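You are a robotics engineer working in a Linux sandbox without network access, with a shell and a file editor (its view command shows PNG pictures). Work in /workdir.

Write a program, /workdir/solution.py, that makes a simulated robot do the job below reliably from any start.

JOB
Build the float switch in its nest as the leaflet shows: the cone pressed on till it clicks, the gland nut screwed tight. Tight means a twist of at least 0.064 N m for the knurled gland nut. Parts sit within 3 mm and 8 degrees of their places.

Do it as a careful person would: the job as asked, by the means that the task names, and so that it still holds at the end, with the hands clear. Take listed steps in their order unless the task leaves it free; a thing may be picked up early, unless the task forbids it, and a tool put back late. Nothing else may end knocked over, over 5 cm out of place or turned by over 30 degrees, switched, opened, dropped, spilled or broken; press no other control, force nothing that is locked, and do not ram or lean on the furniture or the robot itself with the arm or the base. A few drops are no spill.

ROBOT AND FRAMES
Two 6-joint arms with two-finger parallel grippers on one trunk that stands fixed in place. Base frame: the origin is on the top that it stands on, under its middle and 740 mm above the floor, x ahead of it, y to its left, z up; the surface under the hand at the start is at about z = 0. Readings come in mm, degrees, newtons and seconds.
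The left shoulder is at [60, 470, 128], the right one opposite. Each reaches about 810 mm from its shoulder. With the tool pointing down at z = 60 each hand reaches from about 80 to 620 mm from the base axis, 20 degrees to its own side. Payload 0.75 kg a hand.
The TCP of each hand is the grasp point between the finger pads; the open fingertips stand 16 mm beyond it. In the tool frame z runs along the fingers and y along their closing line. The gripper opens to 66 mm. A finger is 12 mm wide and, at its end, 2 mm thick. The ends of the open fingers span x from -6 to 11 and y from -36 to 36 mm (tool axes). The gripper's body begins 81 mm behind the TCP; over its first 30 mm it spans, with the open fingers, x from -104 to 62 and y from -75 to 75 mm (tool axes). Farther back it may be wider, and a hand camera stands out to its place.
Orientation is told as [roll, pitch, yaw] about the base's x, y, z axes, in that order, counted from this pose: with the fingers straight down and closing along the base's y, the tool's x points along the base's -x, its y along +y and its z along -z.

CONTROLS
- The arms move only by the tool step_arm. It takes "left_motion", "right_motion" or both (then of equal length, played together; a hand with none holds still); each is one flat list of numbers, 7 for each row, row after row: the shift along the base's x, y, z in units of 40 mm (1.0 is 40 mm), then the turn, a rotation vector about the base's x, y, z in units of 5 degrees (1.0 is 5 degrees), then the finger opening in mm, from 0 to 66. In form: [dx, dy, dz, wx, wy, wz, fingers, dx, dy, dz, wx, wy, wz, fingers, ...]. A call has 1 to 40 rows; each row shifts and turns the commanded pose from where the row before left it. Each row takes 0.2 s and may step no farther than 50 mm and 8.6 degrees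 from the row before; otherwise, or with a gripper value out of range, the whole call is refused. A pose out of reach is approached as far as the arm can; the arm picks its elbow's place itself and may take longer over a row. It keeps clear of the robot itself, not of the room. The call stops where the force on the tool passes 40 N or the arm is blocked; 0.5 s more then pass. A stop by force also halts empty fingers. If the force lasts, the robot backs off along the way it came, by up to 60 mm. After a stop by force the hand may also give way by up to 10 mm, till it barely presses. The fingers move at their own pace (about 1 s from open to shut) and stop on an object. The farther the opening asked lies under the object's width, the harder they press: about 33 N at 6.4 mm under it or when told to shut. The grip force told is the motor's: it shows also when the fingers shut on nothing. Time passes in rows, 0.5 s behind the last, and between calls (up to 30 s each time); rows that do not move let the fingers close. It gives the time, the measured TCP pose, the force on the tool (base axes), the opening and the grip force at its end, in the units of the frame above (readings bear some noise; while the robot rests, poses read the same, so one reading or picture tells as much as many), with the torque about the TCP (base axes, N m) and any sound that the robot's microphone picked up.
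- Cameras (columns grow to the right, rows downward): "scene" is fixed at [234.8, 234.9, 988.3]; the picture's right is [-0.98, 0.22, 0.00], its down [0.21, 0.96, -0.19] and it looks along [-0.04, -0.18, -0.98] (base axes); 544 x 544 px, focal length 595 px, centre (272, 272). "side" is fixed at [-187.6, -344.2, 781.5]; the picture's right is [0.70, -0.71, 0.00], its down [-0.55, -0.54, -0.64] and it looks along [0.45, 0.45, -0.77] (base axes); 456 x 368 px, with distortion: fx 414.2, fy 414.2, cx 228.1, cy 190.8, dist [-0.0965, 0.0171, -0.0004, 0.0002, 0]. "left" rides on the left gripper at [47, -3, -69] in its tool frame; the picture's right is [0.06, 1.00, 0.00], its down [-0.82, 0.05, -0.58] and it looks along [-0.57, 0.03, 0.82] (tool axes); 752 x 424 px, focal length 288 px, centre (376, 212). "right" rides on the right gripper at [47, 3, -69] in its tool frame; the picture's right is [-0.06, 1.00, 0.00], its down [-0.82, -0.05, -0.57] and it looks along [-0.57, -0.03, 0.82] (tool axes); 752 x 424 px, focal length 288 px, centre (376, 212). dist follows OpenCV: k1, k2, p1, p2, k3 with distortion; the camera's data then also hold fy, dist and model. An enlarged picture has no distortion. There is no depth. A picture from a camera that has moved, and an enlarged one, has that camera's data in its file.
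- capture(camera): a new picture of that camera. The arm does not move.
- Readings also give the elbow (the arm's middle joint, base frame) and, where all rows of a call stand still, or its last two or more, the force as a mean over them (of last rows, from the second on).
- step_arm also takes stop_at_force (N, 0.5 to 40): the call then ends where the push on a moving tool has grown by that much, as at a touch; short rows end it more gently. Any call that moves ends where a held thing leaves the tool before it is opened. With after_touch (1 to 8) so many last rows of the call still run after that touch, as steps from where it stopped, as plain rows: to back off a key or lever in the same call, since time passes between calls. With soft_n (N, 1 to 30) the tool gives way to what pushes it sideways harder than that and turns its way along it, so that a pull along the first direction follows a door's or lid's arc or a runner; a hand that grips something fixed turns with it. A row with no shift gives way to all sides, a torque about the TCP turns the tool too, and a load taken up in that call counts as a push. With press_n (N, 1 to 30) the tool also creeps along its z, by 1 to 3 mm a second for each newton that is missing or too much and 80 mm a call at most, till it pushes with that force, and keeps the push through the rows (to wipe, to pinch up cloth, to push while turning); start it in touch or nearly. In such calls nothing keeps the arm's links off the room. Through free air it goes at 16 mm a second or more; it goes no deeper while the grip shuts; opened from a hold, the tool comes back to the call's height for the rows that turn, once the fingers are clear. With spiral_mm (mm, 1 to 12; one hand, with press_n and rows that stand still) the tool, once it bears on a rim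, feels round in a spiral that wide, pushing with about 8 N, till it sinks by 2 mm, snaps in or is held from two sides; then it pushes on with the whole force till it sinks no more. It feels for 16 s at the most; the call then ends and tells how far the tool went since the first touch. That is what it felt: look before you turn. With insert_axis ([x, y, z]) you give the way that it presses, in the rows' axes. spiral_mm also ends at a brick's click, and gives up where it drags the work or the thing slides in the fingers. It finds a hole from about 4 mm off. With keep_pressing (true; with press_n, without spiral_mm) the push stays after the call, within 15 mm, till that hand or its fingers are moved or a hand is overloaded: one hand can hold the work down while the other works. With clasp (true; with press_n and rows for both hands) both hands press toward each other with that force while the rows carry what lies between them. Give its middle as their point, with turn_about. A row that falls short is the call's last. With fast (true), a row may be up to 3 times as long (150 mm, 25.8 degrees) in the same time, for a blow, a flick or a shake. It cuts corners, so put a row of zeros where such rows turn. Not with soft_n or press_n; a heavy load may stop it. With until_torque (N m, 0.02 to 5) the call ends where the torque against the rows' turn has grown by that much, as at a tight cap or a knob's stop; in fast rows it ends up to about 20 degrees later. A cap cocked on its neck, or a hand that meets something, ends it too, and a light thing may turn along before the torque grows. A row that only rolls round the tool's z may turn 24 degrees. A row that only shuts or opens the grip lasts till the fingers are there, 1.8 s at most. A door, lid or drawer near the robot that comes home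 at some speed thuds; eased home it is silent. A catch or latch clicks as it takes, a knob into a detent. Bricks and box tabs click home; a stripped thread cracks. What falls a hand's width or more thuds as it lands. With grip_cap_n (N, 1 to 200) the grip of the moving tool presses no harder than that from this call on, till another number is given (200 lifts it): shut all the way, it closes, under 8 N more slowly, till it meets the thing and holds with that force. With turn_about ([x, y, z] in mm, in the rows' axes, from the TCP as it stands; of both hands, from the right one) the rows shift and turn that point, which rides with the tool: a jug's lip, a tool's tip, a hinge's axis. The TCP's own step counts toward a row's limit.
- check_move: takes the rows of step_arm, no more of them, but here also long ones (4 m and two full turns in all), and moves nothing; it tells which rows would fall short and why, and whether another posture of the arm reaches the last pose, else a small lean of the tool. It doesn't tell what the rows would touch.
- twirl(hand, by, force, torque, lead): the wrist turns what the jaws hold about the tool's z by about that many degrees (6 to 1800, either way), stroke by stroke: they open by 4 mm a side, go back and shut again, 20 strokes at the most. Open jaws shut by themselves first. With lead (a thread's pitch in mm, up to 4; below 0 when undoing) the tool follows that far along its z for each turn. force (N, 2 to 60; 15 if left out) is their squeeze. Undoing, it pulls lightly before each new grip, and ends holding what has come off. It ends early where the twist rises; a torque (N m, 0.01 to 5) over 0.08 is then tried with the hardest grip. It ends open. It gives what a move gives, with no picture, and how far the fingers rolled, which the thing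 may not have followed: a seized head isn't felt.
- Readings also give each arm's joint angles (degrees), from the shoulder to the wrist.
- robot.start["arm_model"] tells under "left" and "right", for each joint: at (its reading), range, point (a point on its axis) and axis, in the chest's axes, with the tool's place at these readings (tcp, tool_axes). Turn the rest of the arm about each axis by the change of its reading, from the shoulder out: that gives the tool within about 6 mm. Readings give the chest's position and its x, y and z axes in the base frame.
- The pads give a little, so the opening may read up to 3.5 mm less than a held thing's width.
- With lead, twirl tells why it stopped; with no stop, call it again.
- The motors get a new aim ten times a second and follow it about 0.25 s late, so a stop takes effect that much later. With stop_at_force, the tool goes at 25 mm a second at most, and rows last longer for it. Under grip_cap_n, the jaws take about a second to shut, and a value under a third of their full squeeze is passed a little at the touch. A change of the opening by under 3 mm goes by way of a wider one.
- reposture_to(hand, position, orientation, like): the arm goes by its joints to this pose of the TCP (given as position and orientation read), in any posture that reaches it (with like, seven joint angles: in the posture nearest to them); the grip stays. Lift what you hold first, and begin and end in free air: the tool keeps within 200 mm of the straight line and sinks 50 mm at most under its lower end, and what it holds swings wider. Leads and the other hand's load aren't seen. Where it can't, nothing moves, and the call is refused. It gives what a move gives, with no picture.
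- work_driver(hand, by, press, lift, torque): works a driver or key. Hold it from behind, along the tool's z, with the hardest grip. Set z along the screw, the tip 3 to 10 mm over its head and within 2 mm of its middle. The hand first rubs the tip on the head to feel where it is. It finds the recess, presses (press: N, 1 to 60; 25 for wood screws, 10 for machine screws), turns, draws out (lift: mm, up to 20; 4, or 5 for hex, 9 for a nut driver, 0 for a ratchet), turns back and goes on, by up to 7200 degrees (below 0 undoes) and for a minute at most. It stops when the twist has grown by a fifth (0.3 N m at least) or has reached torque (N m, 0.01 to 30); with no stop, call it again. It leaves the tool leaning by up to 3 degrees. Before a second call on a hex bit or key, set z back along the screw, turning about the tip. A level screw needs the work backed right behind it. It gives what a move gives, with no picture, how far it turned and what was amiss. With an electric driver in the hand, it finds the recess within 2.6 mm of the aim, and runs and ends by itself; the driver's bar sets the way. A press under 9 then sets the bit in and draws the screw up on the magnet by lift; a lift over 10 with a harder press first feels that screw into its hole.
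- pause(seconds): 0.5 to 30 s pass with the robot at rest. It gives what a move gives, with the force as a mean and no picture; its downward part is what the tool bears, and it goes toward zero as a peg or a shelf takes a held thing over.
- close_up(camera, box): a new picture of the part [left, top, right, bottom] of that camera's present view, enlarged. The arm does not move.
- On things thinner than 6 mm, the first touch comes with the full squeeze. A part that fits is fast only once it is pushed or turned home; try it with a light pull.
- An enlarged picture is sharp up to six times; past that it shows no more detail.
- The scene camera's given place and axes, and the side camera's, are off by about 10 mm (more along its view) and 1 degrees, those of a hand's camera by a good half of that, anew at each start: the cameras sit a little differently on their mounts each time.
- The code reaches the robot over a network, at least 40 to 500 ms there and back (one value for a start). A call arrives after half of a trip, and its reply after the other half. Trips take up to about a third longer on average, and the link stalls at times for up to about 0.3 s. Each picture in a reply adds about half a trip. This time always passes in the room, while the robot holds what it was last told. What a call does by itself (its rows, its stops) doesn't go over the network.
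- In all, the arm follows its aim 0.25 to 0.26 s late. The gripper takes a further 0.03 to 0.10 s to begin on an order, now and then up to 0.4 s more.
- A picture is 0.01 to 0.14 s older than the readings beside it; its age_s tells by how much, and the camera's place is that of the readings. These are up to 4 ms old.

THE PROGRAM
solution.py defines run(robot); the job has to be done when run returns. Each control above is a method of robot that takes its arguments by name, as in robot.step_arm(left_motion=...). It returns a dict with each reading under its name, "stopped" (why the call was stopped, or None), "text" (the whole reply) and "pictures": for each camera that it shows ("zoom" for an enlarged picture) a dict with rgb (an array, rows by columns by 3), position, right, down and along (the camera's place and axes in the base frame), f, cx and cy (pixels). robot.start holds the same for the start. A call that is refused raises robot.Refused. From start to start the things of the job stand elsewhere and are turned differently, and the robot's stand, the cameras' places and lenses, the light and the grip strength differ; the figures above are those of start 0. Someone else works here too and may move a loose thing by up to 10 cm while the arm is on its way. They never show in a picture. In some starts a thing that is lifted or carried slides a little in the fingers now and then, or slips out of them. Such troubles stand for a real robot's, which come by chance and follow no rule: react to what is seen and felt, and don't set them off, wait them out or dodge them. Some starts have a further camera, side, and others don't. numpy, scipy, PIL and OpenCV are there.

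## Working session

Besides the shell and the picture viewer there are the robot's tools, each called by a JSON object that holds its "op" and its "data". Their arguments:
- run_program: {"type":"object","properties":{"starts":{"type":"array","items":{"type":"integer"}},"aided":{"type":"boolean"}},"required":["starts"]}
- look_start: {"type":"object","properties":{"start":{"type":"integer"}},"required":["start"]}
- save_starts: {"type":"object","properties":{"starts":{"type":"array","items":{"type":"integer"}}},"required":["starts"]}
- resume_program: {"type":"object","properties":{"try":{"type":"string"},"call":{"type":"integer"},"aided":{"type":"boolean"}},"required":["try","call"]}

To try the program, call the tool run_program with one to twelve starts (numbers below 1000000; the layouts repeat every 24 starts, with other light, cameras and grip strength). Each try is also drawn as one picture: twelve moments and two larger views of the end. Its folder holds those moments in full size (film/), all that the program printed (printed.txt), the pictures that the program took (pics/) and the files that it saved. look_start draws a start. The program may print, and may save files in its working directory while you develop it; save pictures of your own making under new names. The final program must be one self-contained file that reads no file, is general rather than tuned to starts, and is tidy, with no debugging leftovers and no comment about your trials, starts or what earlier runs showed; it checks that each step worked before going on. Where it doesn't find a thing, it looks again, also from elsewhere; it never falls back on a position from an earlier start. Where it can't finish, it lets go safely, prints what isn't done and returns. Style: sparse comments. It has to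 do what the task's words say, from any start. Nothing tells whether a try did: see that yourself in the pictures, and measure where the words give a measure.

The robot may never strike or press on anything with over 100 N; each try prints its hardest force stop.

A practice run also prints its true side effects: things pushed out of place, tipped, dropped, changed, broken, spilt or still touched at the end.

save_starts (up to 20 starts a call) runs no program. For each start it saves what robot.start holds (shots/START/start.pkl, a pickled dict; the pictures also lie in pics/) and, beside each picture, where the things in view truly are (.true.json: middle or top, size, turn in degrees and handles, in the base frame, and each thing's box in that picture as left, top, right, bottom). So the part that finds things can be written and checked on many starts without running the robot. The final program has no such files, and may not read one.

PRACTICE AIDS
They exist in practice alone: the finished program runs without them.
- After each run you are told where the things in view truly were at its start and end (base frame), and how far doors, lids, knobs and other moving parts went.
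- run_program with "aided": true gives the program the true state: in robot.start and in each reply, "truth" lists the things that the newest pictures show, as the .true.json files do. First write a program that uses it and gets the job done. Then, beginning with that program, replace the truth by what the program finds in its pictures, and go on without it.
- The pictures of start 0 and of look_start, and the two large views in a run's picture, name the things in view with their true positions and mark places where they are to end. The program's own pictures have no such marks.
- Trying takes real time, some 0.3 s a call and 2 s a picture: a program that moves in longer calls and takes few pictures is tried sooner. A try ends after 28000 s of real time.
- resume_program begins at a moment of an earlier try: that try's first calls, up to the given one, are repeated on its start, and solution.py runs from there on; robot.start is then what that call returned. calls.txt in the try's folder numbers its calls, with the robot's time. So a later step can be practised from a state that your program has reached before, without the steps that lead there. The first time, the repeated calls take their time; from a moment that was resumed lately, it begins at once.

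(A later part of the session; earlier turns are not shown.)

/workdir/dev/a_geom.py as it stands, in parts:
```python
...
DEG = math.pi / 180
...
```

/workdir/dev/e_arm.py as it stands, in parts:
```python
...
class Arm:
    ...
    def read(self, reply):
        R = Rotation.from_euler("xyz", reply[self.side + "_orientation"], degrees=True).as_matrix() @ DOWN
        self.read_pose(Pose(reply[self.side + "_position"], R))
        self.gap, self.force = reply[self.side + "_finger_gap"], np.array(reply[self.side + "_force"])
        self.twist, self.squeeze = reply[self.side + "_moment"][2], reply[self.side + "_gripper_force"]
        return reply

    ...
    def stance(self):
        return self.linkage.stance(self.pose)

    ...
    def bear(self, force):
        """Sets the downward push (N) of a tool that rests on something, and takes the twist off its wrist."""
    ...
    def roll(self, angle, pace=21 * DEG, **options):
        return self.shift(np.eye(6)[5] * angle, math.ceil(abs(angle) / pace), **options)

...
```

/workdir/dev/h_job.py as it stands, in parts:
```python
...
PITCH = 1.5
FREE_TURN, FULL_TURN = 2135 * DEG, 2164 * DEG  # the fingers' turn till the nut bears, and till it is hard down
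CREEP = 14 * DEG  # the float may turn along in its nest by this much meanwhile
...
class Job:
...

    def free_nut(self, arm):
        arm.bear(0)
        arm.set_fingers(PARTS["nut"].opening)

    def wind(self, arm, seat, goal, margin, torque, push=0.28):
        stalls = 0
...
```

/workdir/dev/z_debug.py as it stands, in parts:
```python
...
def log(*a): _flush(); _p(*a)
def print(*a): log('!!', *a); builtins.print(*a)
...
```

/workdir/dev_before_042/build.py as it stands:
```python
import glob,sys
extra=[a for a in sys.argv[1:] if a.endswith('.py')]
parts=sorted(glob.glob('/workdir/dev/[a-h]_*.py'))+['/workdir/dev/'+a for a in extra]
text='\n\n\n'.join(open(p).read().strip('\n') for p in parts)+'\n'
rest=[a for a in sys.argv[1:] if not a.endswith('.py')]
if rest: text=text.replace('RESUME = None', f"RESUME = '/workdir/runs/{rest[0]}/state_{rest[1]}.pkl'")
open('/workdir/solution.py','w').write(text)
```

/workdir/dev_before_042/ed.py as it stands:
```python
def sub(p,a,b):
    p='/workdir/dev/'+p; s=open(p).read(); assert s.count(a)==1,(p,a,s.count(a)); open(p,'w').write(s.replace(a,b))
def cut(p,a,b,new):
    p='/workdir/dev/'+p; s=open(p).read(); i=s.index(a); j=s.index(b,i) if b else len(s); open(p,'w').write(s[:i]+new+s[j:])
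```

```bash
cd /workdir && ls runs/044_start58 | grep -v "^v\|^state"; cat runs/044_start58/printed.txt | head -5; for s in 10 58; do grep "^travel\|^grasp\|^insert\|^==" runs/044_start$s/log.txt | sed -n '/== (cone)/,$p' | cut -c1-190; grep "^roll\|^bear" runs/044_start$s/log.txt | tail -24 | cut -c1-130; done
```

```text
calls.txt
film
film.png
log.txt
pics
printed.txt
solution.py
steps.pkl
== (cone) #174 t305
travel(left, [157.46 111.37 104.  ]) -> None miss [ 3.58 -2.51 -3.77 -0.12  0.04  0.19] stance [-75.25 368.26 107.77 155.06  -0.12] #175(+1) t309
grasp(left, cone, [158.77 110.     0.73], 25) -> None  #186(+2) t322
travel(left, [200.49   1.7   90.56]) -> None miss [ 1.19 -2.75  3.82 -0.16 -0.11  0.42] stance [-73.35 485.91  86.74 153.46  -0.57] #188(+1) t324
travel(left, [310.1 470.  280. ]) -> None miss [-3.89 -0.53 -9.34  1.26  0.98  0.12] stance [  0.12 253.89 289.34  -0.25  -0.98] #196(+1) t340
travel(right, [200.74   1.78 104.  ]) -> None miss [-1.71  3.65  8.61  0.85  0.01  0.04] stance [ 73.09 489.29  95.39 -33.13   0.54] #197(+1) t346
grasp(right, cone, [200.09   1.    -0.05], 25) -> None  #206(+2) t356
== (right) #206 t356
travel(right, [101.93 -81.28 168.34]) -> None miss [-0.02 -0.7  -4.63 -0.7  -0.04  0.06] stance [ 83.87 391.66 172.97 -33.97  -0.2 ] #207(+1) t361
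insert(right, [101.37 -82.39  49.46]) -> True gap 13.7 F [ 0.1 -6.7 -1.8] foot [101.12 -82.07  50.79] tilt [-0.02 -0.15] #224(+8) t381
travel(right, [116.31 -64.21 172.  ]) -> None miss [-0.2   0.73  0.37  0.01 -0.22  0.11] stance [ 82.07 408.97 171.63 -32.18   0.15] #227(+1) t386
== (nut) #228 t386
travel(right, [115.1    8.85  78.  ]) -> None miss [ 0.29  1.7  -0.41  0.76  0.22 -0.26] stance [  83.46  480.27   78.41 -143.2    -0.77] #229(+1) t393
grasp(right, nut, [116.23   6.12  -0.67], 25) -> None  #236(+2) t402
== (right) #236 t402
travel(right, [101.29 -83.39 152.4 ]) -> None miss [ 1.41 -2.58 -3.37 -0.3   0.02 -0.11] stance [  84.16  391.22  155.77 -144.72    0.04] #237(+1) t406
insert(right, [101.7 -83.7 100.7]) -> True gap 23.4 F [ 1.2 -2.8  2.2] foot [101.21 -85.68 110.11] tilt [-0.46 -0.29] #260(+8) t432
travel(right, [ 112.92 -103.53  184.  ]) -> None miss [ 1.68 -1.18 -1.69 -0.2   0.03 -0.1 ] stance [  82.08  371.19  185.69 -141.98    0.16] #263(+1) t438
== () #264 t438
travel(right, [100.92 -82.75 161.9 ]) -> None miss [-0.48  1.25 -0.56  0.05 -0.86  0.3 ] stance [ 83.89 388.21 162.45  44.79  -0.5 ] #265(+1) t446
travel(right, [ 85.5  -64.36 184.  ]) -> None miss [-0.82  1.34 -1.25 -0.06 -0.25  0.25] stance [ 86.29 405.15 185.25  43.46  -0.21] #393(+1) t671
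travel(right, [ 310.1 -470.   280. ]) -> None miss [ 0.5  -2.66 -4.99  0.5   1.09  0.2 ] stance [  0.61 249.51 284.99  -0.81  -1.09] #395(+1) t678
roll(2.45, 0.37) -> True z 122.6 F [ 2.1 -2.  12.8] Mz 0.08 q6 96.2 #354(+1) t615
bear(0) -> True z 122.9 F [1.7 2.2 4.5] Mz 0.06 q6 96 lag [-0.05  0.73 -0.02  0.57 -0.54 -0.07] #355(+1) t616
roll(-2.44) -> True z 122.9 F [-0.1  4.6  2.4] Mz -0.02 q6 -43.6 #357(+1) t620
bear(8.88) -> True z 121.4 F [ 1.2  7.  13.4] Mz 0.04 q6 -44 lag [ 0.19 -0.42  1.11 -0.26 -0.47  0.31] #365(+1) t630
roll(0.11, 0.06) -> True z 121.3 F [ 0.9  2.  11.2] Mz 0.1 q6 -38.3 #366(+1) t631
bear(8.99) -> True z 121.2 F [ 2.2  7.8 16.5] Mz 0.01 q6 -39 lag [ 0.24 -0.48  1.17 -0.23 -0.39  0.41] #367(+1) t632
roll(0.11, 0.06) -> True z 121.1 F [ 2.7  8.6 15. ] Mz 0.12 q6 -32.5 #368(+1) t634
bear(8.96) -> True z 121.1 F [ 2.  11.5 18.2] Mz 0.01 q6 -33 lag [ 0.32 -0.54  1.1  -0.3  -0.22  0.41] #369(+1) t635
roll(0.11, 0.06) -> True z 120.9 F [ 2.2  8.7 17.9] Mz 0.12 q6 -27.1 #370(+1) t637
bear(9.24) -> True z 120.9 F [ 2.2  5.9 15.6] Mz 0.05 q6 -27 lag [ 0.34 -0.66  1.   -0.22 -0.05  0.13] #371(+1) t638
roll(0.11, 0.06) -> True z 120.9 F [ 2.6  8.4 17.2] Mz 0.15 q6 -21.4 #372(+1) t640
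bear(8.93) -> True z 120.9 F [ 2.5  3.2 13.9] Mz 0.09 q6 -21 lag [ 0.23 -0.63  0.97  0.07 -0.06  0.1 ] #373(+1) t641
roll(0.11, 0.06) -> True z 121.1 F [ 3.7 11.1 17.5] Mz 0.17 q6 -15.4 #374(+1) t643
bear(8.82) -> True z 121.1 F [ 3.6  6.8 13.7] Mz 0.06 q6 -15 lag [ 0.14 -0.82  0.69  0.12  0.17 -0.01] #375(+1) t644
roll(0.11, 0.06) -> True z 121.2 F [ 1.7 -3.2  9.3] Mz 0.13 q6 -9.7 #376(+1) t646
bear(8.93) -> True z 121.2 F [ 2.4  6.4 16.5] Mz 0.06 q6 -10 lag [ 0.23 -0.8   0.73  0.08 -0.03  0.1 ] #377(+1) t647
roll(0.11, 0.06) -> False z 121.4 F [-0.6 -1.3  1.1] Mz -0.01 q6 -8.8 #378(+1) t648
bear(8.96) -> True z 121.2 F [ 2.3  5.5 13. ] Mz 0.02 q6 -9 lag [ 0.15 -0.83  0.66  0.14  0.14 -0.1 ] #379(+1) t650
roll(0.11, 0.06) -> False z 121.4 F [-1.  -0.5  1.5] Mz -0.02 q6 -5.1 #380(+1) t651
bear(0) -> True z 121.6 F [ 0.4  0.3 -3.5] Mz 0.02 q6 -5 lag [ 0.1   0.76 -0.31  0.07  0.05  0.36] #381(+1) t652
roll(-0.67) -> True z 122.3 F [-0.4 -4.2 -4.6] Mz 0.0 q6 -44.1 #383(+1) t655
bear(0.00) -> True z 122.3 F [-1.  -1.4 -2.2] Mz -0.04 q6 -45 lag [ 0.35  0.46 -0.09 -0.65 -0.01  0.89] #388(+1) t662
roll(0.09, 0.37) -> True z 122.4 F [ 0.1 -3.4 -2.2] Mz -0.01 q6 -40.8 #389(+1) t663
bear(0) -> True z 122.5 F [ 0.  -2.1 -2.6] Mz -0.02 q6 -42 lag [ 0.37  0.47 -0.04 -0.66 -0.03  0.75] #390(+1) t664
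== (cone) #165 t258
travel(left, [158.07 110.87 104.  ]) -> None miss [ 3.17 -6.27 -1.56  0.59  0.11  0.47] stance [-74.95 365.49 105.56 154.49   0.56] #166(+1) t262
grasp(left, cone, [158.77 109.75   0.82], 25) -> None  #174(+2) t270
travel(left, [200.38   1.99  91.08]) -> None miss [ 0.84 -0.41  2.94  0.05 -0.25  0.15] stance [-73.39 488.07  88.14 152.94  -0.54] #176(+1) t272
travel(left, [310.  470.1 280. ]) -> None miss [-0.62  0.12 -4.52  0.14  2.19  0.02] stance [ -0.03 250.62 284.52   0.    -2.19] #184(+1) t285
travel(right, [200.83   1.03 104.  ]) -> None miss [-1.9   2.29  5.91  0.72  0.02  0.28] stance [ 73.06 489.9   98.09 -33.34   0.45] #185(+1) t291
grasp(right, cone, [199.57   0.18  -0.16], 25) -> None  #194(+2) t300
== (right) #194 t300
travel(right, [101.7  -81.78 170.5 ]) -> None miss [-0.16 -0.64 -4.24 -0.39 -0.16 -0.06] stance [ 83.85 391.   174.74 -33.83  -0.24] #195(+1) t304
insert(right, [101.1  -82.83  49.36]) -> True gap 13.9 F [ 0.7 -1.5  3.6] foot [100.91 -82.84  51.08] tilt [-0.1  -0.25] #209(+6) t318
travel(right, [116.33 -64.45 172.  ]) -> None miss [ 0.07 -0.07  0.23 -0.32  0.12  0.22] stance [ 82.1  409.41 171.77 -32.32  -0.32] #212(+1) t323
== (nut) #213 t323
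travel(right, [115.06   8.95  78.  ]) -> None miss [-1.36 -0.05  0.38  0.96  0.22 -0.21] stance [  83.28  482.21   77.62 -143.08   -0.94] #214(+1) t329
grasp(right, nut, [116.19   6.36  -1.24], 25) -> None  #223(+2) t338
== (right) #223 t338
travel(right, [101.21 -83.26 151.38]) -> None miss [ 0.58 -1.58 -2.55 -0.59  0.08 -0.42] stance [  84.02  390.34  153.93 -143.27    0.22] #224(+1) t342
insert(right, [101.04 -83.48 100.7 ]) -> True gap 23.6 F [ 2.8 12.8  6. ] foot [101.05 -84.75 109.8 ] tilt [-0.03 -0.22] #236(+6) t352
travel(right, [ 113.03 -103.81  184.  ]) -> None miss [ 0.24  0.26 -1.03 -0.07  0.12 -0.07] stance [  81.79  369.62  185.03 -141.72   -0.  ] #239(+1) t357
== () #240 t357
travel(right, [101.03 -83.02 161.9 ]) -> None miss [ 1.56 -0.49 -0.95 -0.38 -1.33 -0.03] stance [ 84.18 389.37 162.85  44.81  -1.13] #241(+1) t365
travel(right, [ 85.6  -64.64 184.  ]) -> None miss [-0.22 -0.92 -1.08  0.06  0.01  0.22] stance [ 86.36 407.   185.08  43.42   0.05] #351(+1) t538
travel(right, [ 310.  -469.9  280. ]) -> None miss [ 3.86  0.02 -1.34  0.3   0.89 -0.27] stance [ -0.   246.14 281.34   0.27  -0.89] #353(+1) t545
roll(3.49, 0.37) -> True z 124.8 F [ 1.6 -4.6 10.9] Mz 0.06 q6 156.0 #313(+1) t487
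bear(0) -> True z 125.0 F [ 1.  -0.3  2.3] Mz 0.04 q6 157 lag [-0.44  1.08  0.72  0.57 -1.22 -0.93] #314(+1) t489
roll(-3.51) -> True z 123.9 F [-2.1 -1.3 -0.7] Mz 0.02 q6 -44.7 #316(+1) t493
bear(8.65) -> True z 123.0 F [-0.5  1.7 17. ] Mz 0.03 q6 -45 lag [-0.06 -0.61  1.32 -0.76 -0.45 -0.04] #319(+1) t496
roll(2.37, 0.37) -> True z 122.4 F [ 0.1  4.3 15.6] Mz 0.06 q6 92.3 #320(+1) t499
bear(0) -> True z 122.8 F [-0.5 -6.7 -0.8] Mz -0.01 q6 94 lag [-0.67  0.87  0.31  0.39 -0.36 -1.28] #321(+1) t500
roll(-2.40) -> True z 122.9 F [-0.1 -2.2 -0.8] Mz -0.05 q6 -44.4 #323(+1) t504
bear(8.71) -> True z 123.2 F [ 1.6  5.8 13.6] Mz 0.12 q6 -45 lag [-0.06 -0.41  1.24 -0.53 -0.31 -0.17] #328(+1) t510
roll(0.11, 0.06) -> True z 123.1 F [ 1.8  4.4 14.6] Mz 0.1 q6 -38.6 #329(+1) t511
bear(8.68) -> True z 123.0 F [ 1.6  5.  15.9] Mz 0.11 q6 -39 lag [ 0.05 -0.44  1.32 -0.54 -0.35 -0.12] #330(+1) t512
roll(0.11, 0.06) -> True z 122.7 F [ 1.7  7.5 17. ] Mz 0.17 q6 -32.3 #331(+1) t513
bear(8.71) -> True z 122.7 F [ 1.5  7.4 16.5] Mz 0.13 q6 -32 lag [ 0.07 -0.46  1.32 -0.4  -0.26 -0.09] #332(+1) t514
roll(0.11, 0.06) -> True z 122.6 F [ 2.4  7.4 17.3] Mz 0.19 q6 -26.1 #333(+1) t515
bear(8.65) -> True z 122.6 F [ 1.6  5.4 15. ] Mz 0.13 q6 -26 lag [ 0.07 -0.53  1.21 -0.36 -0.04 -0.19] #334(+1) t516
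roll(0.11, 0.06) -> True z 122.7 F [ 2.6  6.3 16.5] Mz 0.21 q6 -19.9 #335(+1) t517
bear(8.79) -> True z 122.6 F [ 2.8  6.5 15.6] Mz 0.11 q6 -20 lag [ 0.05 -0.57  1.16 -0.26  0.   -0.2 ] #336(+1) t518
roll(0.11, 0.06) -> True z 122.6 F [ 2.1  7.3 15. ] Mz 0.22 q6 -13.7 #337(+1) t520
bear(8.71) -> True z 122.6 F [ 2.2  6.4 15.8] Mz 0.15 q6 -13 lag [ 0.08 -0.57  1.16 -0.22 -0.   -0.2 ] #338(+1) t520
roll(0.11, 0.06) -> True z 122.4 F [ 2.3  9.8 18.4] Mz 0.2 q6 -7.3 #339(+1) t522
bear(0) -> True z 122.7 F [0.1 0.2 0.2] Mz 0.04 q6 -7 lag [ 0.04  1.    0.23 -0.11  0.   -0.38] #340(+1) t524
roll(-0.66) -> True z 122.7 F [-0.5 -0.7 -0.3] Mz -0.02 q6 -44.5 #342(+1) t526
bear(0.00) -> True z 122.6 F [-1.  -2.5 -2.3] Mz 0.0 q6 -44 lag [-0.19  1.27  0.42 -0.47 -0.44 -0.05] #346(+1) t530
roll(0.07, 0.37) -> True z 122.5 F [ 1.2 -0.1  0.3] Mz 0.05 q6 -40.7 #347(+1) t531
bear(0) -> True z 122.5 F [-0.9  0.7 -0.1] Mz 0.06 q6 -41 lag [-0.14  1.29  0.43 -0.58 -0.47  0.  ] #348(+1) t532
```

```bash
cd /workdir && cat > /tmp/t.py <<'EOF'
import re
final={51:-138,53:51,57:-125,59:42,63:45,10:85,54:49,56:-43,58:74,60:98,61:89}
for s,y in final.items():
    L=open(f'/workdir/runs/044_start{s}/log.txt').read()
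    c=float(re.findall(r'carrier sup.*yaw (-?\d+)',L)[-1])
    T=L[L.index('== ()'):]; extra=0; last=None; sq=re.findall(r'sq (\S+)',T)[0]
    for l in T.split('\n'):
        if l.startswith('roll(') and not l.startswith('roll(-'): last=float(re.findall(r'q6 (\S+)',l)[0])
        elif l.startswith('bear(0)') and last is not None: extra+=float(re.findall(r'q6 (\S+)',l)[0])-last; last=None
    t=float(re.findall(r'turned (\d+)',T)[-1]); spin=(c-y)%180
    if t>2300: spin=(spin+90)%180+90
    print(s,sq,'turned',t,'extra',round(extra,1),'spin',spin,'old',t-spin,'new',round(t+extra-spin), 'strokes',T.count('bear(0)'))
EOF
python3 /tmp/t.py
```

```text
51 32.8 turned 2176.0 extra 1.8 spin 16.0 old 2160.0 new 2162 strokes 8
53 33.1 turned 2178.0 extra -1.2 spin 9.0 old 2169.0 new 2168 strokes 8
57 28.9 turned 2357.0 extra -2.3 spin 184.0 old 2173.0 new 2171 strokes 10
59 27.4 turned 2176.0 extra -1.2 spin 13.0 old 2163.0 new 2162 strokes 8
63 32.3 turned 2181.0 extra 1.1 spin 15.0 old 2166.0 new 2167 strokes 8
10 31.8 turned 2177.0 extra 3.9 spin 18.0 old 2159.0 new 2163 strokes 13
54 21.7 turned 2178.0 extra -0.5 spin 9.0 old 2169.0 new 2168 strokes 10
56 32.6 turned 2177.0 extra 0.6 spin 11.0 old 2166.0 new 2167 strokes 9
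58 30.9 turned 2177.0 extra 11.5 spin 28.0 old 2149.0 new 2160 strokes 13
60 25.1 turned 2358.0 extra -0.3 spin 187.0 old 2171.0 new 2171 strokes 16
61 33.0 turned 2176.0 extra 1.9 spin 14.0 old 2162.0 new 2164 strokes 12
```

```bash
cd /workdir && python3 - <<'EOF'
exec(open('/workdir/dev/ed.py').read())
sub('h_job.py','''    def free_nut(self, arm):
        arm.bear(0)
''','''    def free_nut(self, arm):
        before = arm.stance[3]
        arm.bear(0)
        self.turned += before - arm.stance[3]
''')
sub('h_job.py','2135 * DEG, 2164 * DEG','2135 * DEG, 2165 * DEG')
EOF
python3 dev/build.py z_debug.py
```

```text
(no output)
```

{"op": "run_program", "data": {"starts": [62,19,302,307,305,64,65,67,69,70,71,72]}}

```text
start 62: the program ran to its end; ended at 555 s after 332 calls; force stops 0; side effects: none; picture: runs/046_start62/film.png
truly, at the start (base frame, mm): float cup middle [285.0, 260.0, 25.0], turned 25.0 degrees; ball guide middle [179.0, 295.0, 25.0], turned -131.0 degrees; steel ball middle [232.0, 315.0, 10.0], turned -70.0 degrees; microswitch carrier middle [432.0, 295.0, 13.0], turned 115.0 degrees; float gasket middle [231.0, 66.0, 4.0], turned -146.0 degrees; float cone middle [129.0, -77.0, 30.0], turned 17.0 degrees; knurled gland nut middle [50.0, 114.0, 11.0], turned -27.0 degrees; ball rest middle [332.0, 403.0, 6.0], turned -135.0 degrees
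truly, at the end (base frame, mm): float cup middle [197.0, 198.0, 33.0], turned -11.0 degrees; ball guide middle [197.0, 198.0, 36.0], turned -67.0 degrees; microswitch carrier middle [197.0, 198.0, 66.0], turned 43.0 degrees; float gasket middle [198.0, 198.0, 46.0], turned -161.0 degrees; float cone middle [197.0, 198.0, 80.0], turned 22.0 degrees; knurled gland nut middle [197.0, 198.0, 111.0], turned -14.0 degrees; ball rest middle [332.0, 403.0, 6.0], turned -135.0 degrees
Mishap: the guide isn't where it was. Trying again.

start 19: the program ran to its end; ended at 463 s after 289 calls; force stops 0; side effects: none; picture: runs/046_start19/film.png
truly, at the start (base frame, mm): float cup middle [153.0, 262.0, 25.0], turned 130.0 degrees; ball guide middle [377.0, 226.0, 25.0], turned 151.0 degrees; steel ball middle [259.0, 285.0, 10.0], turned 78.0 degrees; microswitch carrier middle [195.0, 408.0, 13.0], turned -179.0 degrees; float gasket middle [74.0, 185.0, 4.0], turned 58.0 degrees; float cone middle [-24.0, 121.0, 30.0], turned -90.0 degrees; knurled gland nut middle [53.0, 84.0, 11.0], turned -19.0 degrees; ball rest middle [332.0, 403.0, 6.0], turned -135.0 degrees
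truly, at the end (base frame, mm): float cup middle [198.0, 198.0, 33.0], turned 129.0 degrees; ball guide middle [198.0, 197.0, 36.0], turned 127.0 degrees; steel ball middle [198.0, 197.0, 21.0], turned 59.0 degrees; microswitch carrier middle [198.0, 198.0, 66.0], turned 59.0 degrees; float gasket middle [198.0, 198.0, 46.0], turned 78.0 degrees; float cone middle [148.0, 95.0, 23.0], turned -156.0 degrees; knurled gland nut middle [53.0, 84.0, 11.0], turned -19.0 degrees; ball rest middle [332.0, 403.0, 6.0], turned -135.0 degrees
Mishap: the guide isn't where it was. Trying again.
Mishap: the left arm was stopped on its way. Trying again.
Mishap: the cone has slipped out of the fingers. Trying again.
Mishap: the cone isn't where it was. Trying again.
Mishap: the cone isn't where it was. Trying again.
Mishap: the cone isn't where it was. Trying again.
Giving up: the cone isn't where it was. Not done: fitting the cone, fitting the gland nut, tightening the gland nut.

start 302: the program ran to its end; ended at 512 s after 307 calls; force stops 0; side effects: none; picture: runs/046_start302/film.png
truly, at the start (base frame, mm): float cup middle [285.0, 260.0, 25.0], turned 25.0 degrees; ball guide middle [179.0, 295.0, 25.0], turned -131.0 degrees; steel ball middle [232.0, 315.0, 10.0], turned -70.0 degrees; microswitch carrier middle [432.0, 295.0, 13.0], turned 115.0 degrees; float gasket middle [231.0, 66.0, 4.0], turned -146.0 degrees; float cone middle [129.0, -77.0, 30.0], turned 17.0 degrees; knurled gland nut middle [50.0, 114.0, 11.0], turned -27.0 degrees; ball rest middle [332.0, 403.0, 6.0], turned -135.0 degrees
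truly, at the end (base frame, mm): float cup middle [198.0, 197.0, 33.0], turned -10.0 degrees; ball guide middle [197.0, 197.0, 36.0], turned -155.0 degrees; steel ball middle [198.0, 197.0, 21.0], turned -106.0 degrees; microswitch carrier middle [197.0, 197.0, 66.0], turned 43.0 degrees; float gasket middle [198.0, 197.0, 46.0], turned -160.0 degrees; float cone middle [198.0, 197.0, 80.0], turned 22.0 degrees; knurled gland nut middle [198.0, 197.0, 111.0], turned -12.0 degrees; ball rest middle [332.0, 403.0, 6.0], turned -135.0 degrees

start 307: the program ran to its end; ended at 453 s after 285 calls; force stops 0; side effects: none; picture: runs/046_start307/film.png
truly, at the start (base frame, mm): float cup middle [153.0, 262.0, 25.0], turned 130.0 degrees; ball guide middle [377.0, 226.0, 25.0], turned 151.0 degrees; steel ball middle [259.0, 285.0, 10.0], turned 78.0 degrees; microswitch carrier middle [195.0, 408.0, 13.0], turned -179.0 degrees; float gasket middle [74.0, 185.0, 4.0], turned 58.0 degrees; float cone middle [-24.0, 121.0, 30.0], turned -90.0 degrees; knurled gland nut middle [53.0, 84.0, 11.0], turned -19.0 degrees; ball rest middle [332.0, 403.0, 6.0], turned -135.0 degrees; leaflet middle [256.0, -19.0, 133.0], turned -146.0 degrees
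truly, at the end (base frame, mm): float cup middle [198.0, 198.0, 33.0], turned 115.0 degrees; ball guide middle [197.0, 199.0, 36.0], turned 106.0 degrees; steel ball middle [197.0, 199.0, 21.0], turned 44.0 degrees; microswitch carrier middle [198.0, 198.0, 66.0], turned 46.0 degrees; float gasket middle [198.0, 198.0, 46.0], turned 64.0 degrees; float cone middle [198.0, 198.0, 80.0], turned -68.0 degrees; knurled gland nut middle [198.0, 198.0, 111.0], turned -4.0 degrees; ball rest middle [332.0, 403.0, 6.0], turned -135.0 degrees

start 305: the program ran to its end; ended at 701 s after 431 calls; force stops 0; side effects: none; picture: runs/046_start305/film.png
truly, at the start (base frame, mm): float cup middle [69.0, -173.0, 25.0], turned -7.0 degrees; ball guide middle [-72.0, -262.0, 25.0], turned 162.0 degrees; steel ball middle [170.0, -220.0, 10.0], turned 122.0 degrees; microswitch carrier middle [53.0, -293.0, 13.0], turned 158.0 degrees; float gasket middle [198.0, 250.0, 4.0], turned 50.0 degrees; float cone middle [15.0, 198.0, 30.0], turned 57.0 degrees; knurled gland nut middle [172.0, 143.0, 11.0], turned -127.0 degrees; ball rest middle [150.0, -320.0, 6.0], turned 90.0 degrees
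truly, at the end (base frame, mm): float cup middle [100.0, -81.0, 33.0], turned 87.0 degrees; ball guide middle [100.0, -80.0, 36.0], turned -31.0 degrees; steel ball middle [101.0, -80.0, 21.0], turned -156.0 degrees; microswitch carrier middle [100.0, -80.0, 66.0], turned -103.0 degrees; float gasket middle [100.0, -81.0, 46.0], turned -53.0 degrees; float cone middle [100.0, -81.0, 80.0], turned -109.0 degrees; knurled gland nut middle [100.0, -81.0, 111.0], turned 7.0 degrees; ball rest middle [150.0, -320.0, 6.0], turned 90.0 degrees
Mishap: the guide isn't where it was. Trying again.
Mishap: the ball guide has slipped out of the fingers. Trying again.

start 64: the program ran to its end; ended at 626 s after 371 calls; force stops 0; side effects: none; picture: runs/046_start64/film.png
truly, at the start (base frame, mm): float cup middle [155.0, -76.0, 25.0], turned -41.0 degrees; ball guide middle [-36.0, -226.0, 25.0], turned 136.0 degrees; steel ball middle [40.0, -91.0, 10.0], turned -3.0 degrees; microswitch carrier middle [183.0, -301.0, 13.0], turned -25.0 degrees; float gasket middle [74.0, 219.0, 4.0], turned 102.0 degrees; float cone middle [135.0, 309.0, 30.0], turned 11.0 degrees; knurled gland nut middle [20.0, 141.0, 11.0], turned 65.0 degrees; ball rest middle [150.0, -220.0, 6.0], turned 90.0 degrees
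truly, at the end (base frame, mm): float cup middle [100.0, 20.0, 33.0], turned -88.0 degrees; ball guide middle [100.0, 20.0, 36.0], turned 81.0 degrees; steel ball middle [101.0, 19.0, 21.0], turned 145.0 degrees; microswitch carrier middle [100.0, 20.0, 66.0], turned -88.0 degrees; float gasket middle [101.0, 20.0, 46.0], turned 99.0 degrees; float cone middle [100.0, 20.0, 80.0], turned -24.0 degrees; knurled gland nut middle [100.0, 20.0, 111.0], turned 58.0 degrees; ball rest middle [150.0, -220.0, 6.0], turned 90.0 degrees
Mishap: the cup isn't where it was. Trying again.

start 65: the program ran to its end; ended at 676 s after 403 calls; force stops 0; side effects: none; picture: runs/046_start65/film.png
truly, at the start (base frame, mm): float cup middle [69.0, -173.0, 25.0], turned -7.0 degrees; ball guide middle [-72.0, -262.0, 25.0], turned 162.0 degrees; steel ball middle [170.0, -220.0, 10.0], turned 122.0 degrees; microswitch carrier middle [53.0, -293.0, 13.0], turned 158.0 degrees; float gasket middle [198.0, 250.0, 4.0], turned 50.0 degrees; float cone middle [15.0, 198.0, 30.0], turned 57.0 degrees; knurled gland nut middle [172.0, 143.0, 11.0], turned -127.0 degrees; ball rest middle [150.0, -320.0, 6.0], turned 90.0 degrees
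truly, at the end (base frame, mm): float cup middle [100.0, -80.0, 33.0], turned -85.0 degrees; ball guide middle [100.0, -79.0, 36.0], turned 106.0 degrees; steel ball middle [100.0, -79.0, 21.0], turned 34.0 degrees; microswitch carrier middle [100.0, -79.0, 66.0], turned 88.0 degrees; float gasket middle [100.0, -79.0, 46.0], turned -54.0 degrees; float cone middle [100.0, -80.0, 80.0], turned 78.0 degrees; knurled gland nut middle [100.0, -80.0, 111.0], turned -165.0 degrees; ball rest middle [150.0, -320.0, 6.0], turned 90.0 degrees

start 67: the program ran to its end; ended at 502 s after 318 calls; force stops 0; side effects: none; picture: runs/046_start67/film.png
truly, at the start (base frame, mm): float cup middle [153.0, 262.0, 25.0], turned 130.0 degrees; ball guide middle [377.0, 226.0, 25.0], turned 151.0 degrees; steel ball middle [259.0, 285.0, 10.0], turned 78.0 degrees; microswitch carrier middle [195.0, 408.0, 13.0], turned -179.0 degrees; float gasket middle [74.0, 185.0, 4.0], turned 58.0 degrees; float cone middle [-24.0, 121.0, 30.0], turned -90.0 degrees; knurled gland nut middle [53.0, 84.0, 11.0], turned -19.0 degrees; ball rest middle [332.0, 403.0, 6.0], turned -135.0 degrees
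truly, at the end (base frame, mm): float cup middle [198.0, 198.0, 33.0], turned 114.0 degrees; ball guide middle [198.0, 198.0, 36.0], turned 105.0 degrees; steel ball middle [198.0, 198.0, 21.0], turned 43.0 degrees; microswitch carrier middle [198.0, 198.0, 66.0], turned 43.0 degrees; float gasket middle [199.0, 197.0, 46.0], turned 62.0 degrees; float cone middle [198.0, 198.0, 80.0], turned -68.0 degrees; knurled gland nut middle [198.0, 198.0, 111.0], turned -6.0 degrees; ball rest middle [332.0, 403.0, 6.0], turned -135.0 degrees

start 69: the program ran to its end; ended at 668 s after 356 calls; force stops 0; side effects: none; picture: runs/046_start69/film.png
truly, at the start (base frame, mm): float cup middle [91.0, -166.0, 25.0], turned 92.0 degrees; ball guide middle [-34.0, -211.0, 25.0], turned 118.0 degrees; steel ball middle [22.0, -219.0, 10.0], turned -19.0 degrees; microswitch carrier middle [233.0, -183.0, 13.0], turned 164.0 degrees; float gasket middle [215.0, 35.0, 4.0], turned -77.0 degrees; float cone middle [20.0, 190.0, 30.0], turned -136.0 degrees; knurled gland nut middle [155.0, 125.0, 11.0], turned 105.0 degrees; ball rest middle [150.0, -270.0, 6.0], turned 90.0 degrees
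truly, at the end (base frame, mm): float cup middle [99.0, -29.0, 33.0], turned 32.0 degrees; ball guide middle [100.0, -30.0, 36.0], turned 99.0 degrees; steel ball middle [99.0, -29.0, 21.0], turned -70.0 degrees; microswitch carrier middle [99.0, -29.0, 66.0], turned 93.0 degrees; float gasket middle [99.0, -29.0, 46.0], turned -81.0 degrees; float cone middle [99.0, -29.0, 80.0], turned -156.0 degrees; knurled gland nut middle [99.0, -29.0, 111.0], turned 83.0 degrees; ball rest middle [150.0, -270.0, 6.0], turned 90.0 degrees

start 70: the program ran to its end; ended at 618 s after 387 calls; force stops 0; side effects: none; picture: runs/046_start70/film.png
truly, at the start (base frame, mm): float cup middle [6.0, -110.0, 25.0], turned -127.0 degrees; ball guide middle [-67.0, -146.0, 25.0], turned -96.0 degrees; steel ball middle [14.0, -201.0, 10.0], turned 5.0 degrees; microswitch carrier middle [-174.0, -160.0, 13.0], turned 14.0 degrees; float gasket middle [318.0, -38.0, 4.0], turned 56.0 degrees; float cone middle [419.0, 65.0, 30.0], turned 79.0 degrees; knurled gland nut middle [172.0, 222.0, 11.0], turned -7.0 degrees
truly, at the end (base frame, mm): float cup middle [85.0, -56.0, 33.0], turned -157.0 degrees; ball guide middle [84.0, -56.0, 36.0], turned 35.0 degrees; steel ball middle [84.0, -56.0, 21.0], turned -134.0 degrees; microswitch carrier middle [84.0, -56.0, 66.0], turned 49.0 degrees; float gasket middle [84.0, -56.0, 46.0], turned 61.0 degrees; float cone middle [85.0, -56.0, 80.0], turned -12.0 degrees; knurled gland nut middle [85.0, -56.0, 111.0], turned -37.0 degrees

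start 71: the program ran to its end; ended at 555 s after 362 calls; force stops 0; side effects: none; picture: runs/046_start71/film.png
truly, at the start (base frame, mm): float cup middle [110.0, -56.0, 25.0], turned 130.0 degrees; ball guide middle [161.0, 285.0, 25.0], turned -83.0 degrees; steel ball middle [192.0, -115.0, 10.0], turned -170.0 degrees; microswitch carrier middle [281.0, 21.0, 13.0], turned 50.0 degrees; float gasket middle [118.0, 161.0, 4.0], turned 167.0 degrees; float cone middle [264.0, 357.0, 30.0], turned 177.0 degrees; knurled gland nut middle [218.0, 149.0, 11.0], turned 64.0 degrees; ball rest middle [200.0, -170.0, 6.0], turned 90.0 degrees
truly, at the end (base frame, mm): float cup middle [150.0, 71.0, 33.0], turned 121.0 degrees; ball guide middle [150.0, 71.0, 36.0], turned -122.0 degrees; steel ball middle [150.0, 71.0, 21.0], turned 172.0 degrees; microswitch carrier middle [150.0, 71.0, 66.0], turned 87.0 degrees; float gasket middle [150.0, 71.0, 46.0], turned 151.0 degrees; float cone middle [150.0, 71.0, 80.0], turned 110.0 degrees; knurled gland nut middle [150.0, 71.0, 111.0], turned 23.0 degrees; ball rest middle [200.0, -170.0, 6.0], turned 90.0 degrees
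Mishap: the cup isn't where it was. Trying again.

start 72: the program ran to its end; ended at 774 s after 390 calls; force stops 0; side effects: none; picture: runs/046_start72/film.png
truly, at the start (base frame, mm): float cup middle [230.0, -70.0, 25.0], turned -125.0 degrees; ball guide middle [137.0, 66.0, 25.0], turned 42.0 degrees; steel ball middle [304.0, -17.0, 10.0], turned 100.0 degrees; microswitch carrier middle [237.0, -256.0, 13.0], turned -131.0 degrees; float gasket middle [90.0, 181.0, 4.0], turned -6.0 degrees; float cone middle [-107.0, 162.0, 30.0], turned 99.0 degrees; knurled gland nut middle [98.0, -134.0, 11.0], turned -139.0 degrees; ball rest middle [332.0, -191.0, 6.0], turned 135.0 degrees; leaflet middle [-70.0, -174.0, 133.0], turned 134.0 degrees
truly, at the end (base frame, mm): float cup middle [127.0, -56.0, 33.0], turned -132.0 degrees; ball guide middle [127.0, -56.0, 36.0], turned 26.0 degrees; steel ball middle [127.0, -56.0, 21.0], turned 144.0 degrees; microswitch carrier middle [126.0, -56.0, 66.0], turned -48.0 degrees; float gasket middle [127.0, -56.0, 46.0], turned -21.0 degrees; float cone middle [127.0, -56.0, 80.0], turned 110.0 degrees; knurled gland nut middle [127.0, -56.0, 111.0], turned -107.0 degrees; ball rest middle [332.0, -191.0, 6.0], turned 135.0 degrees
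```

```bash
cd /workdir; grep -v "^settle\|^set_f\|^landmark" runs/046_start19/log.txt | sed -n '/== (cone)/,$p' | cut -c1-230 | head -50; echo; grep -v "^settle\|^set_f\|^landmark" runs/046_start305/log.txt | sed -n '/== (guide)/,/== (ball)/p' | cut -c1-200 | head -70
```

```text
== (cone) #172 t244
choose(cone, [-21.8  122.22   0.  ], True) -> ((left, 0.87, 0.00), 54.51)  #172(+0) t244
travel(left, [-20.83 123.37 104.  ]) -> None miss [ 0.34  1.18  0.69 -0.18  0.72  0.46] stance [-103.12  357.04  103.31  152.66   -0.6 ] #173(+1) t251
   [60] cone sup 0.75 n 221 loc 0.91 at [-21.81 122.91   0.76] tilt [-0.04  0.16] yaw 0
   [61] cone sup 0.74 n 255 loc 0.94 at [-21.71 122.58   0.31] tilt [-0.04  0.09] yaw 0
grasp(left, cone, [-21.71 122.56   0.26], 25) -> None  #180(+2) t258
pick(cone) -> True gap 13.8 offsets [-1.26 -0.13 -0.12  0.85 -2.33 -1.86] #180(+8) t258
== (left) #180 t258
   >> 181 ['stopped in row 13 (left hand): the held thing left the tool; the commanded pose is now the measured one']
travel(left, [201.8  196.75 170.18]) FAILED the left arm was stopped on its way #181 t262
fit_in(left) FAILED the left arm was stopped on its way #181 t262
add(cone) FAILED the left arm was stopped on its way #181 t262
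!! Mishap: the left arm was stopped on its way. Trying again.
set_down(left) FAILED the cone has slipped out of the fingers #181 t262
back_off() FAILED the cone has slipped out of the fingers #181 t262
!! Mishap: the cone has slipped out of the fingers. Trying again.
back_off() -> None  #182(+1) t263
== (cone) #182 t263
travel(left, [197.55 218.7  172.  ]) -> None miss [-1.6   2.07 -8.84  2.58  1.58 -0.14] stance [-61.2  289.02 180.84 161.37   2.82] #183(+1) t265
   [62] cup sup 0.00 n 0 loc 0.00 at [201.72 195.07   8.  ] tilt [0. 0.] yaw 58
   [62] nest sup 0.83 n 217 loc 0.00 at [201.75 195.42  -0.75] tilt [-0.1   0.05] yaw 44
   [63] cone sup 0.16 n 289 loc 0.00 at [198.23 186.82  42.17] tilt [-6.84 11.96] yaw 69
travel(left, [225.72 195.07 172.  ]) -> None miss [-2.25 -0.06  0.07 -0.    0.16 -0.12] stance [-58.55 322.1  171.93  58.67  -0.16] #185(+1) t270
   [64] cup sup 0.00 n 0 loc 0.00 at [201.72 195.07   8.  ] tilt [0. 0.] yaw 58
   [64] nest sup 0.73 n 192 loc 0.00 at [202.2  194.91  -1.05] tilt [-0.02 -0.07] yaw 44
   [65] cone sup 0.20 n 212 loc 0.00 at [201.53 197.15  28.15] tilt [ -9.   -10.21] yaw 63
travel(left, [183.33 210.5  172.  ]) -> None miss [-0.35  0.17 -1.5   0.21 -0.11 -0.25] stance [ -64.5   287.58  173.5  -155.24    0.05] #187(+1) t279
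   [66] cup sup 0.00 n 0 loc 0.00 at [201.72 195.07   8.  ] tilt [0. 0.] yaw 58
   [66] nest sup 0.85 n 146 loc 0.00 at [201.37 195.16  -0.55] tilt [0.04 0.06] yaw 44
   [67] cone sup 0.28 n 175 loc 0.00 at [206.54 194.23  26.85] tilt [-18.47  -5.18] yaw 71
inspect(left, cone) -> False  #188(+6) t279
travel(left, [309.9 469.9 280. ]) -> None miss [ 2.62  1.14 -1.25 -0.48  0.31  0.04] stance [ -0.27 247.38 281.25   0.23  -0.31] #189(+1) t287
   [68] cone sup 0.20 n 273 loc 0.67 at [139.73  97.77   0.68] tilt [-0.04 -0.01] yaw -0
   [68] cup sup 0.18 n 657 loc 0.63 at [139.22  99.17   1.53] tilt [-0.35 -0.31] yaw -6
travel(right, [ 264.69 -326.71  280.  ]) -> None miss [-0.08  1.98  0.8   0.34  0.05  0.14] stance [ 34.61 248.94 279.2    0.25   0.15] #192(+1) t290
travel(left, [264.69 326.51 280.  ]) -> None miss [-1.14 -0.51 -0.56  0.12 -0.12  0.21] stance [-34.75 250.64 280.56  -0.46   0.03] #193(+1) t292
   [69] cone sup 0.20 n 273 loc 0.67 at [139.51  97.73   0.07] tilt [ 0.11 -0.15] yaw 4
   [69] cup sup 0.18 n 657 loc 0.63 at [139.25  99.15   0.91] tilt [-0.67 -0.5 ] yaw -4
travel(right, [ 264.69 -613.49  280.  ]) -> None miss [-4.93 -0.14  1.53 -0.62 -0.37 -0.55] stance [-34.34 253.97 278.47  -0.12   0.66] #196(+1) t296
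travel(left, [264.69 613.29 280.  ]) -> None miss [ 0.84  1.13  1.66  0.2  -0.12 -0.28] stance [ 34.9  248.67 278.34   0.38   0.21] #197(+1) t299
   [70] cone sup 0.20 n 273 loc 0.67 at [139.62  97.74   0.39] tilt [ 0.34 -0.27] yaw 1
   [70] cup sup 0.17 n 657 loc 0.63 at [139.02  99.33   2.14] tilt [ 0.02 -0.08] yaw 1
travel(right, [ 184.9  -253.59  340.  ]) -> None miss [ 0.29  4.76 -1.42 -0.01  0.66  0.35] stance [ 59.5  245.74 341.42 -89.85  -0.56] #200(+1) t303
travel(left, [184.9  253.39 280.  ]) -> None miss [ 0.4  -0.7  -6.18  1.04  0.79  0.23] stance [-60.   249.2  286.18  -0.23  -1.29] #201(+1) t307
   [71] cone sup 0.19 n 273 loc 0.68 at [138.87  97.4   -1.49] tilt [0.37 0.09] yaw 4
   [71] cup sup 0.17 n 657 loc 0.63 at [139.19  99.21   2.13] tilt [-0.24 -0.13] yaw 0
travel(right, [ 309.9 -470.1  280. ]) -> None miss [-0.54 -0.67  1.26 -0.5  -0.25  0.23] stance [  0.15 250.54 278.74  -0.39   0.25] #204(+1) t311
travel(left, [358.98 330.44 230.  ]) -> None miss [-0.74 -0.24  7.4  -0.43 -1.25 -0.24] stance [-24.91 330.57 222.6    0.15   1.32] #205(+1) t314
travel(left, [203.29 265.11 230.  ]) -> None miss [-1.51 -0.05 -0.02  0.04  0.29 -0.23] stance [-54.71 250.83 230.02  -0.06  -0.2 ] #207(+1) t316
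   [72] cone sup 0.27 n 198 loc 0.69 at [136.89  88.6    3.58] tilt [2.53 0.12] yaw 4

== (guide) #59 t116
choose(guide, [ -71.14 -262.09    0.  ], True) -> ((right, 0.35, 0.00), 55.26)  #59(+0) t116
travel(right, [ -69.73 -261.58   94.  ]) -> None miss [ 0.2  -1.14 -3.15 -0.39  0.1   0.43] stance [ 121.79  246.65   97.15 -102.22   -0.22] #60(+1) t121
   [30] guide sup 0.00 n 0 loc 0.00 at [ -42.29 -271.13   -0.  ] tilt [0. 0.] yaw 0
pick(guide) FAILED the guide isn't where it was #61 t121
add(guide) FAILED the guide isn't where it was #61 t121
!! Mishap: the guide isn't where it was. Trying again.
back_off() -> None  #63(+2) t127
== (guide) #63 t127
travel(right, [ 310.  -470.1  280. ]) -> None miss [-0.67 -1.78 -0.3  -0.51  0.3  -0.6 ] stance [  0.41 250.68 280.3    0.19  -0.31] #64(+1) t131
   [31] guide sup 0.78 n 182 loc 0.60 at [ -38.48 -327.23    0.22] tilt [ 0.31 -0.  ] yaw -0
   [31] fallen guide sup 0.26 n 166 loc 0.36 at [ -38.75 -315.66   -0.21] tilt [ 0.03 -0.06] yaw 110
survey((guide)) -> None {'nest': [99.0, -79.0, 0.0], 'cone': [12.0, 198.0, 0.0], 'carrier': [55.0, -291.0, 0.0], 'rest': [152.0, -318.0, 0.0], 'nut': [169.0, 145.0, 0.0], 'gasket': [194.0, 253.0, 0.0]
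choose(guide, [ -38.49 -327.26    0.  ], True) -> ((right, 1.92, 0.00), 31.97)  #66(+0) t131
travel(right, [ -39.01 -325.85   94.  ]) -> None miss [-2.37  0.8  -3.35 -0.27  0.03  0.27] stance [123.97 172.96  97.35 -14.24  -0.25] #67(+1) t139
   [32] guide sup 0.69 n 224 loc 0.60 at [ -41.63 -327.17    0.27] tilt [ 0.26 -0.06] yaw -0
   [33] guide sup 0.62 n 380 loc 0.61 at [ -41.52 -327.42   -0.01] tilt [ 0.25 -0.13] yaw -0
grasp(right, guide, [ -41.46 -327.48    0.03], 25) -> None  #76(+2) t149
pick(guide) -> True gap 26.7 offsets [ 0.32  0.19  0.13 -0.67 -0.3   1.31] #76(+13) t149
== (right) #76 t149
travel(right, [ 98.5  -77.41 134.79]) -> None miss [-0.38 -1.    5.23  0.5  -0.34  0.03] stance [ 84.36 395.6  129.56  15.12   1.25] #77(+1) t154
   [34] guide sup 0.73 n 239 loc 0.00 at [ 0.19 -0.19 63.32] tilt [1.74 0.31] yaw -70
   [34] cup sup 0.75 n 386 loc 0.00 at [ 98.76 -79.27   8.76] tilt [0.02 0.13] yaw 104
   [35] guide sup 0.55 n 246 loc 0.00 at [ 0.13 -0.19 63.46] tilt [1.76 0.32] yaw -70
   [35] cup sup 0.75 n 419 loc 0.00 at [ 98.66 -79.38   8.76] tilt [0.   0.11] yaw 104
line_up(right, [ 98.77 -79.24  12.65]) -> [ 98.66 -79.35  12.64] gap 26.7 F [-1.4 -7.1 -1.7] foot [ 98.3  -79.53  26.47] tilt [-0.27  0.02] #85(+7) t163
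   >> 88 ['stopped in row 6 (right hand): the held thing left the tool; the commanded pose is now the measured one']
insert(right, [ 98.66 -79.35  12.64]) FAILED the ball guide has slipped out of the fingers #88 t167
fit_in(right) FAILED the ball guide has slipped out of the fingers #88 t167
add(guide) FAILED the ball guide has slipped out of the fingers #88 t167
!! Mishap: the ball guide has slipped out of the fingers. Trying again.
back_off() -> None  #90(+2) t171
== (guide) #90 t171
travel(right, [ 94.6  -55.55 124.  ]) -> None miss [-1.46  1.41 -0.05  0.28  0.29 -0.4 ] stance [ 85.01 414.71 124.05  15.39   0.33] #91(+1) t173
   [36] cup sup 0.75 n 509 loc 0.00 at [ 98.58 -79.71   8.57] tilt [-0.02  0.15] yaw 104
   [37] guide sup 0.74 n 216 loc 0.00 at [ 98.7  -79.46  12.01] tilt [ 0.06 -0.19] yaw 104
inspect(right, guide) -> True  #92(+2) t173
add(guide) -> None  #92(+2) t173
== (ball) #92 t173
```

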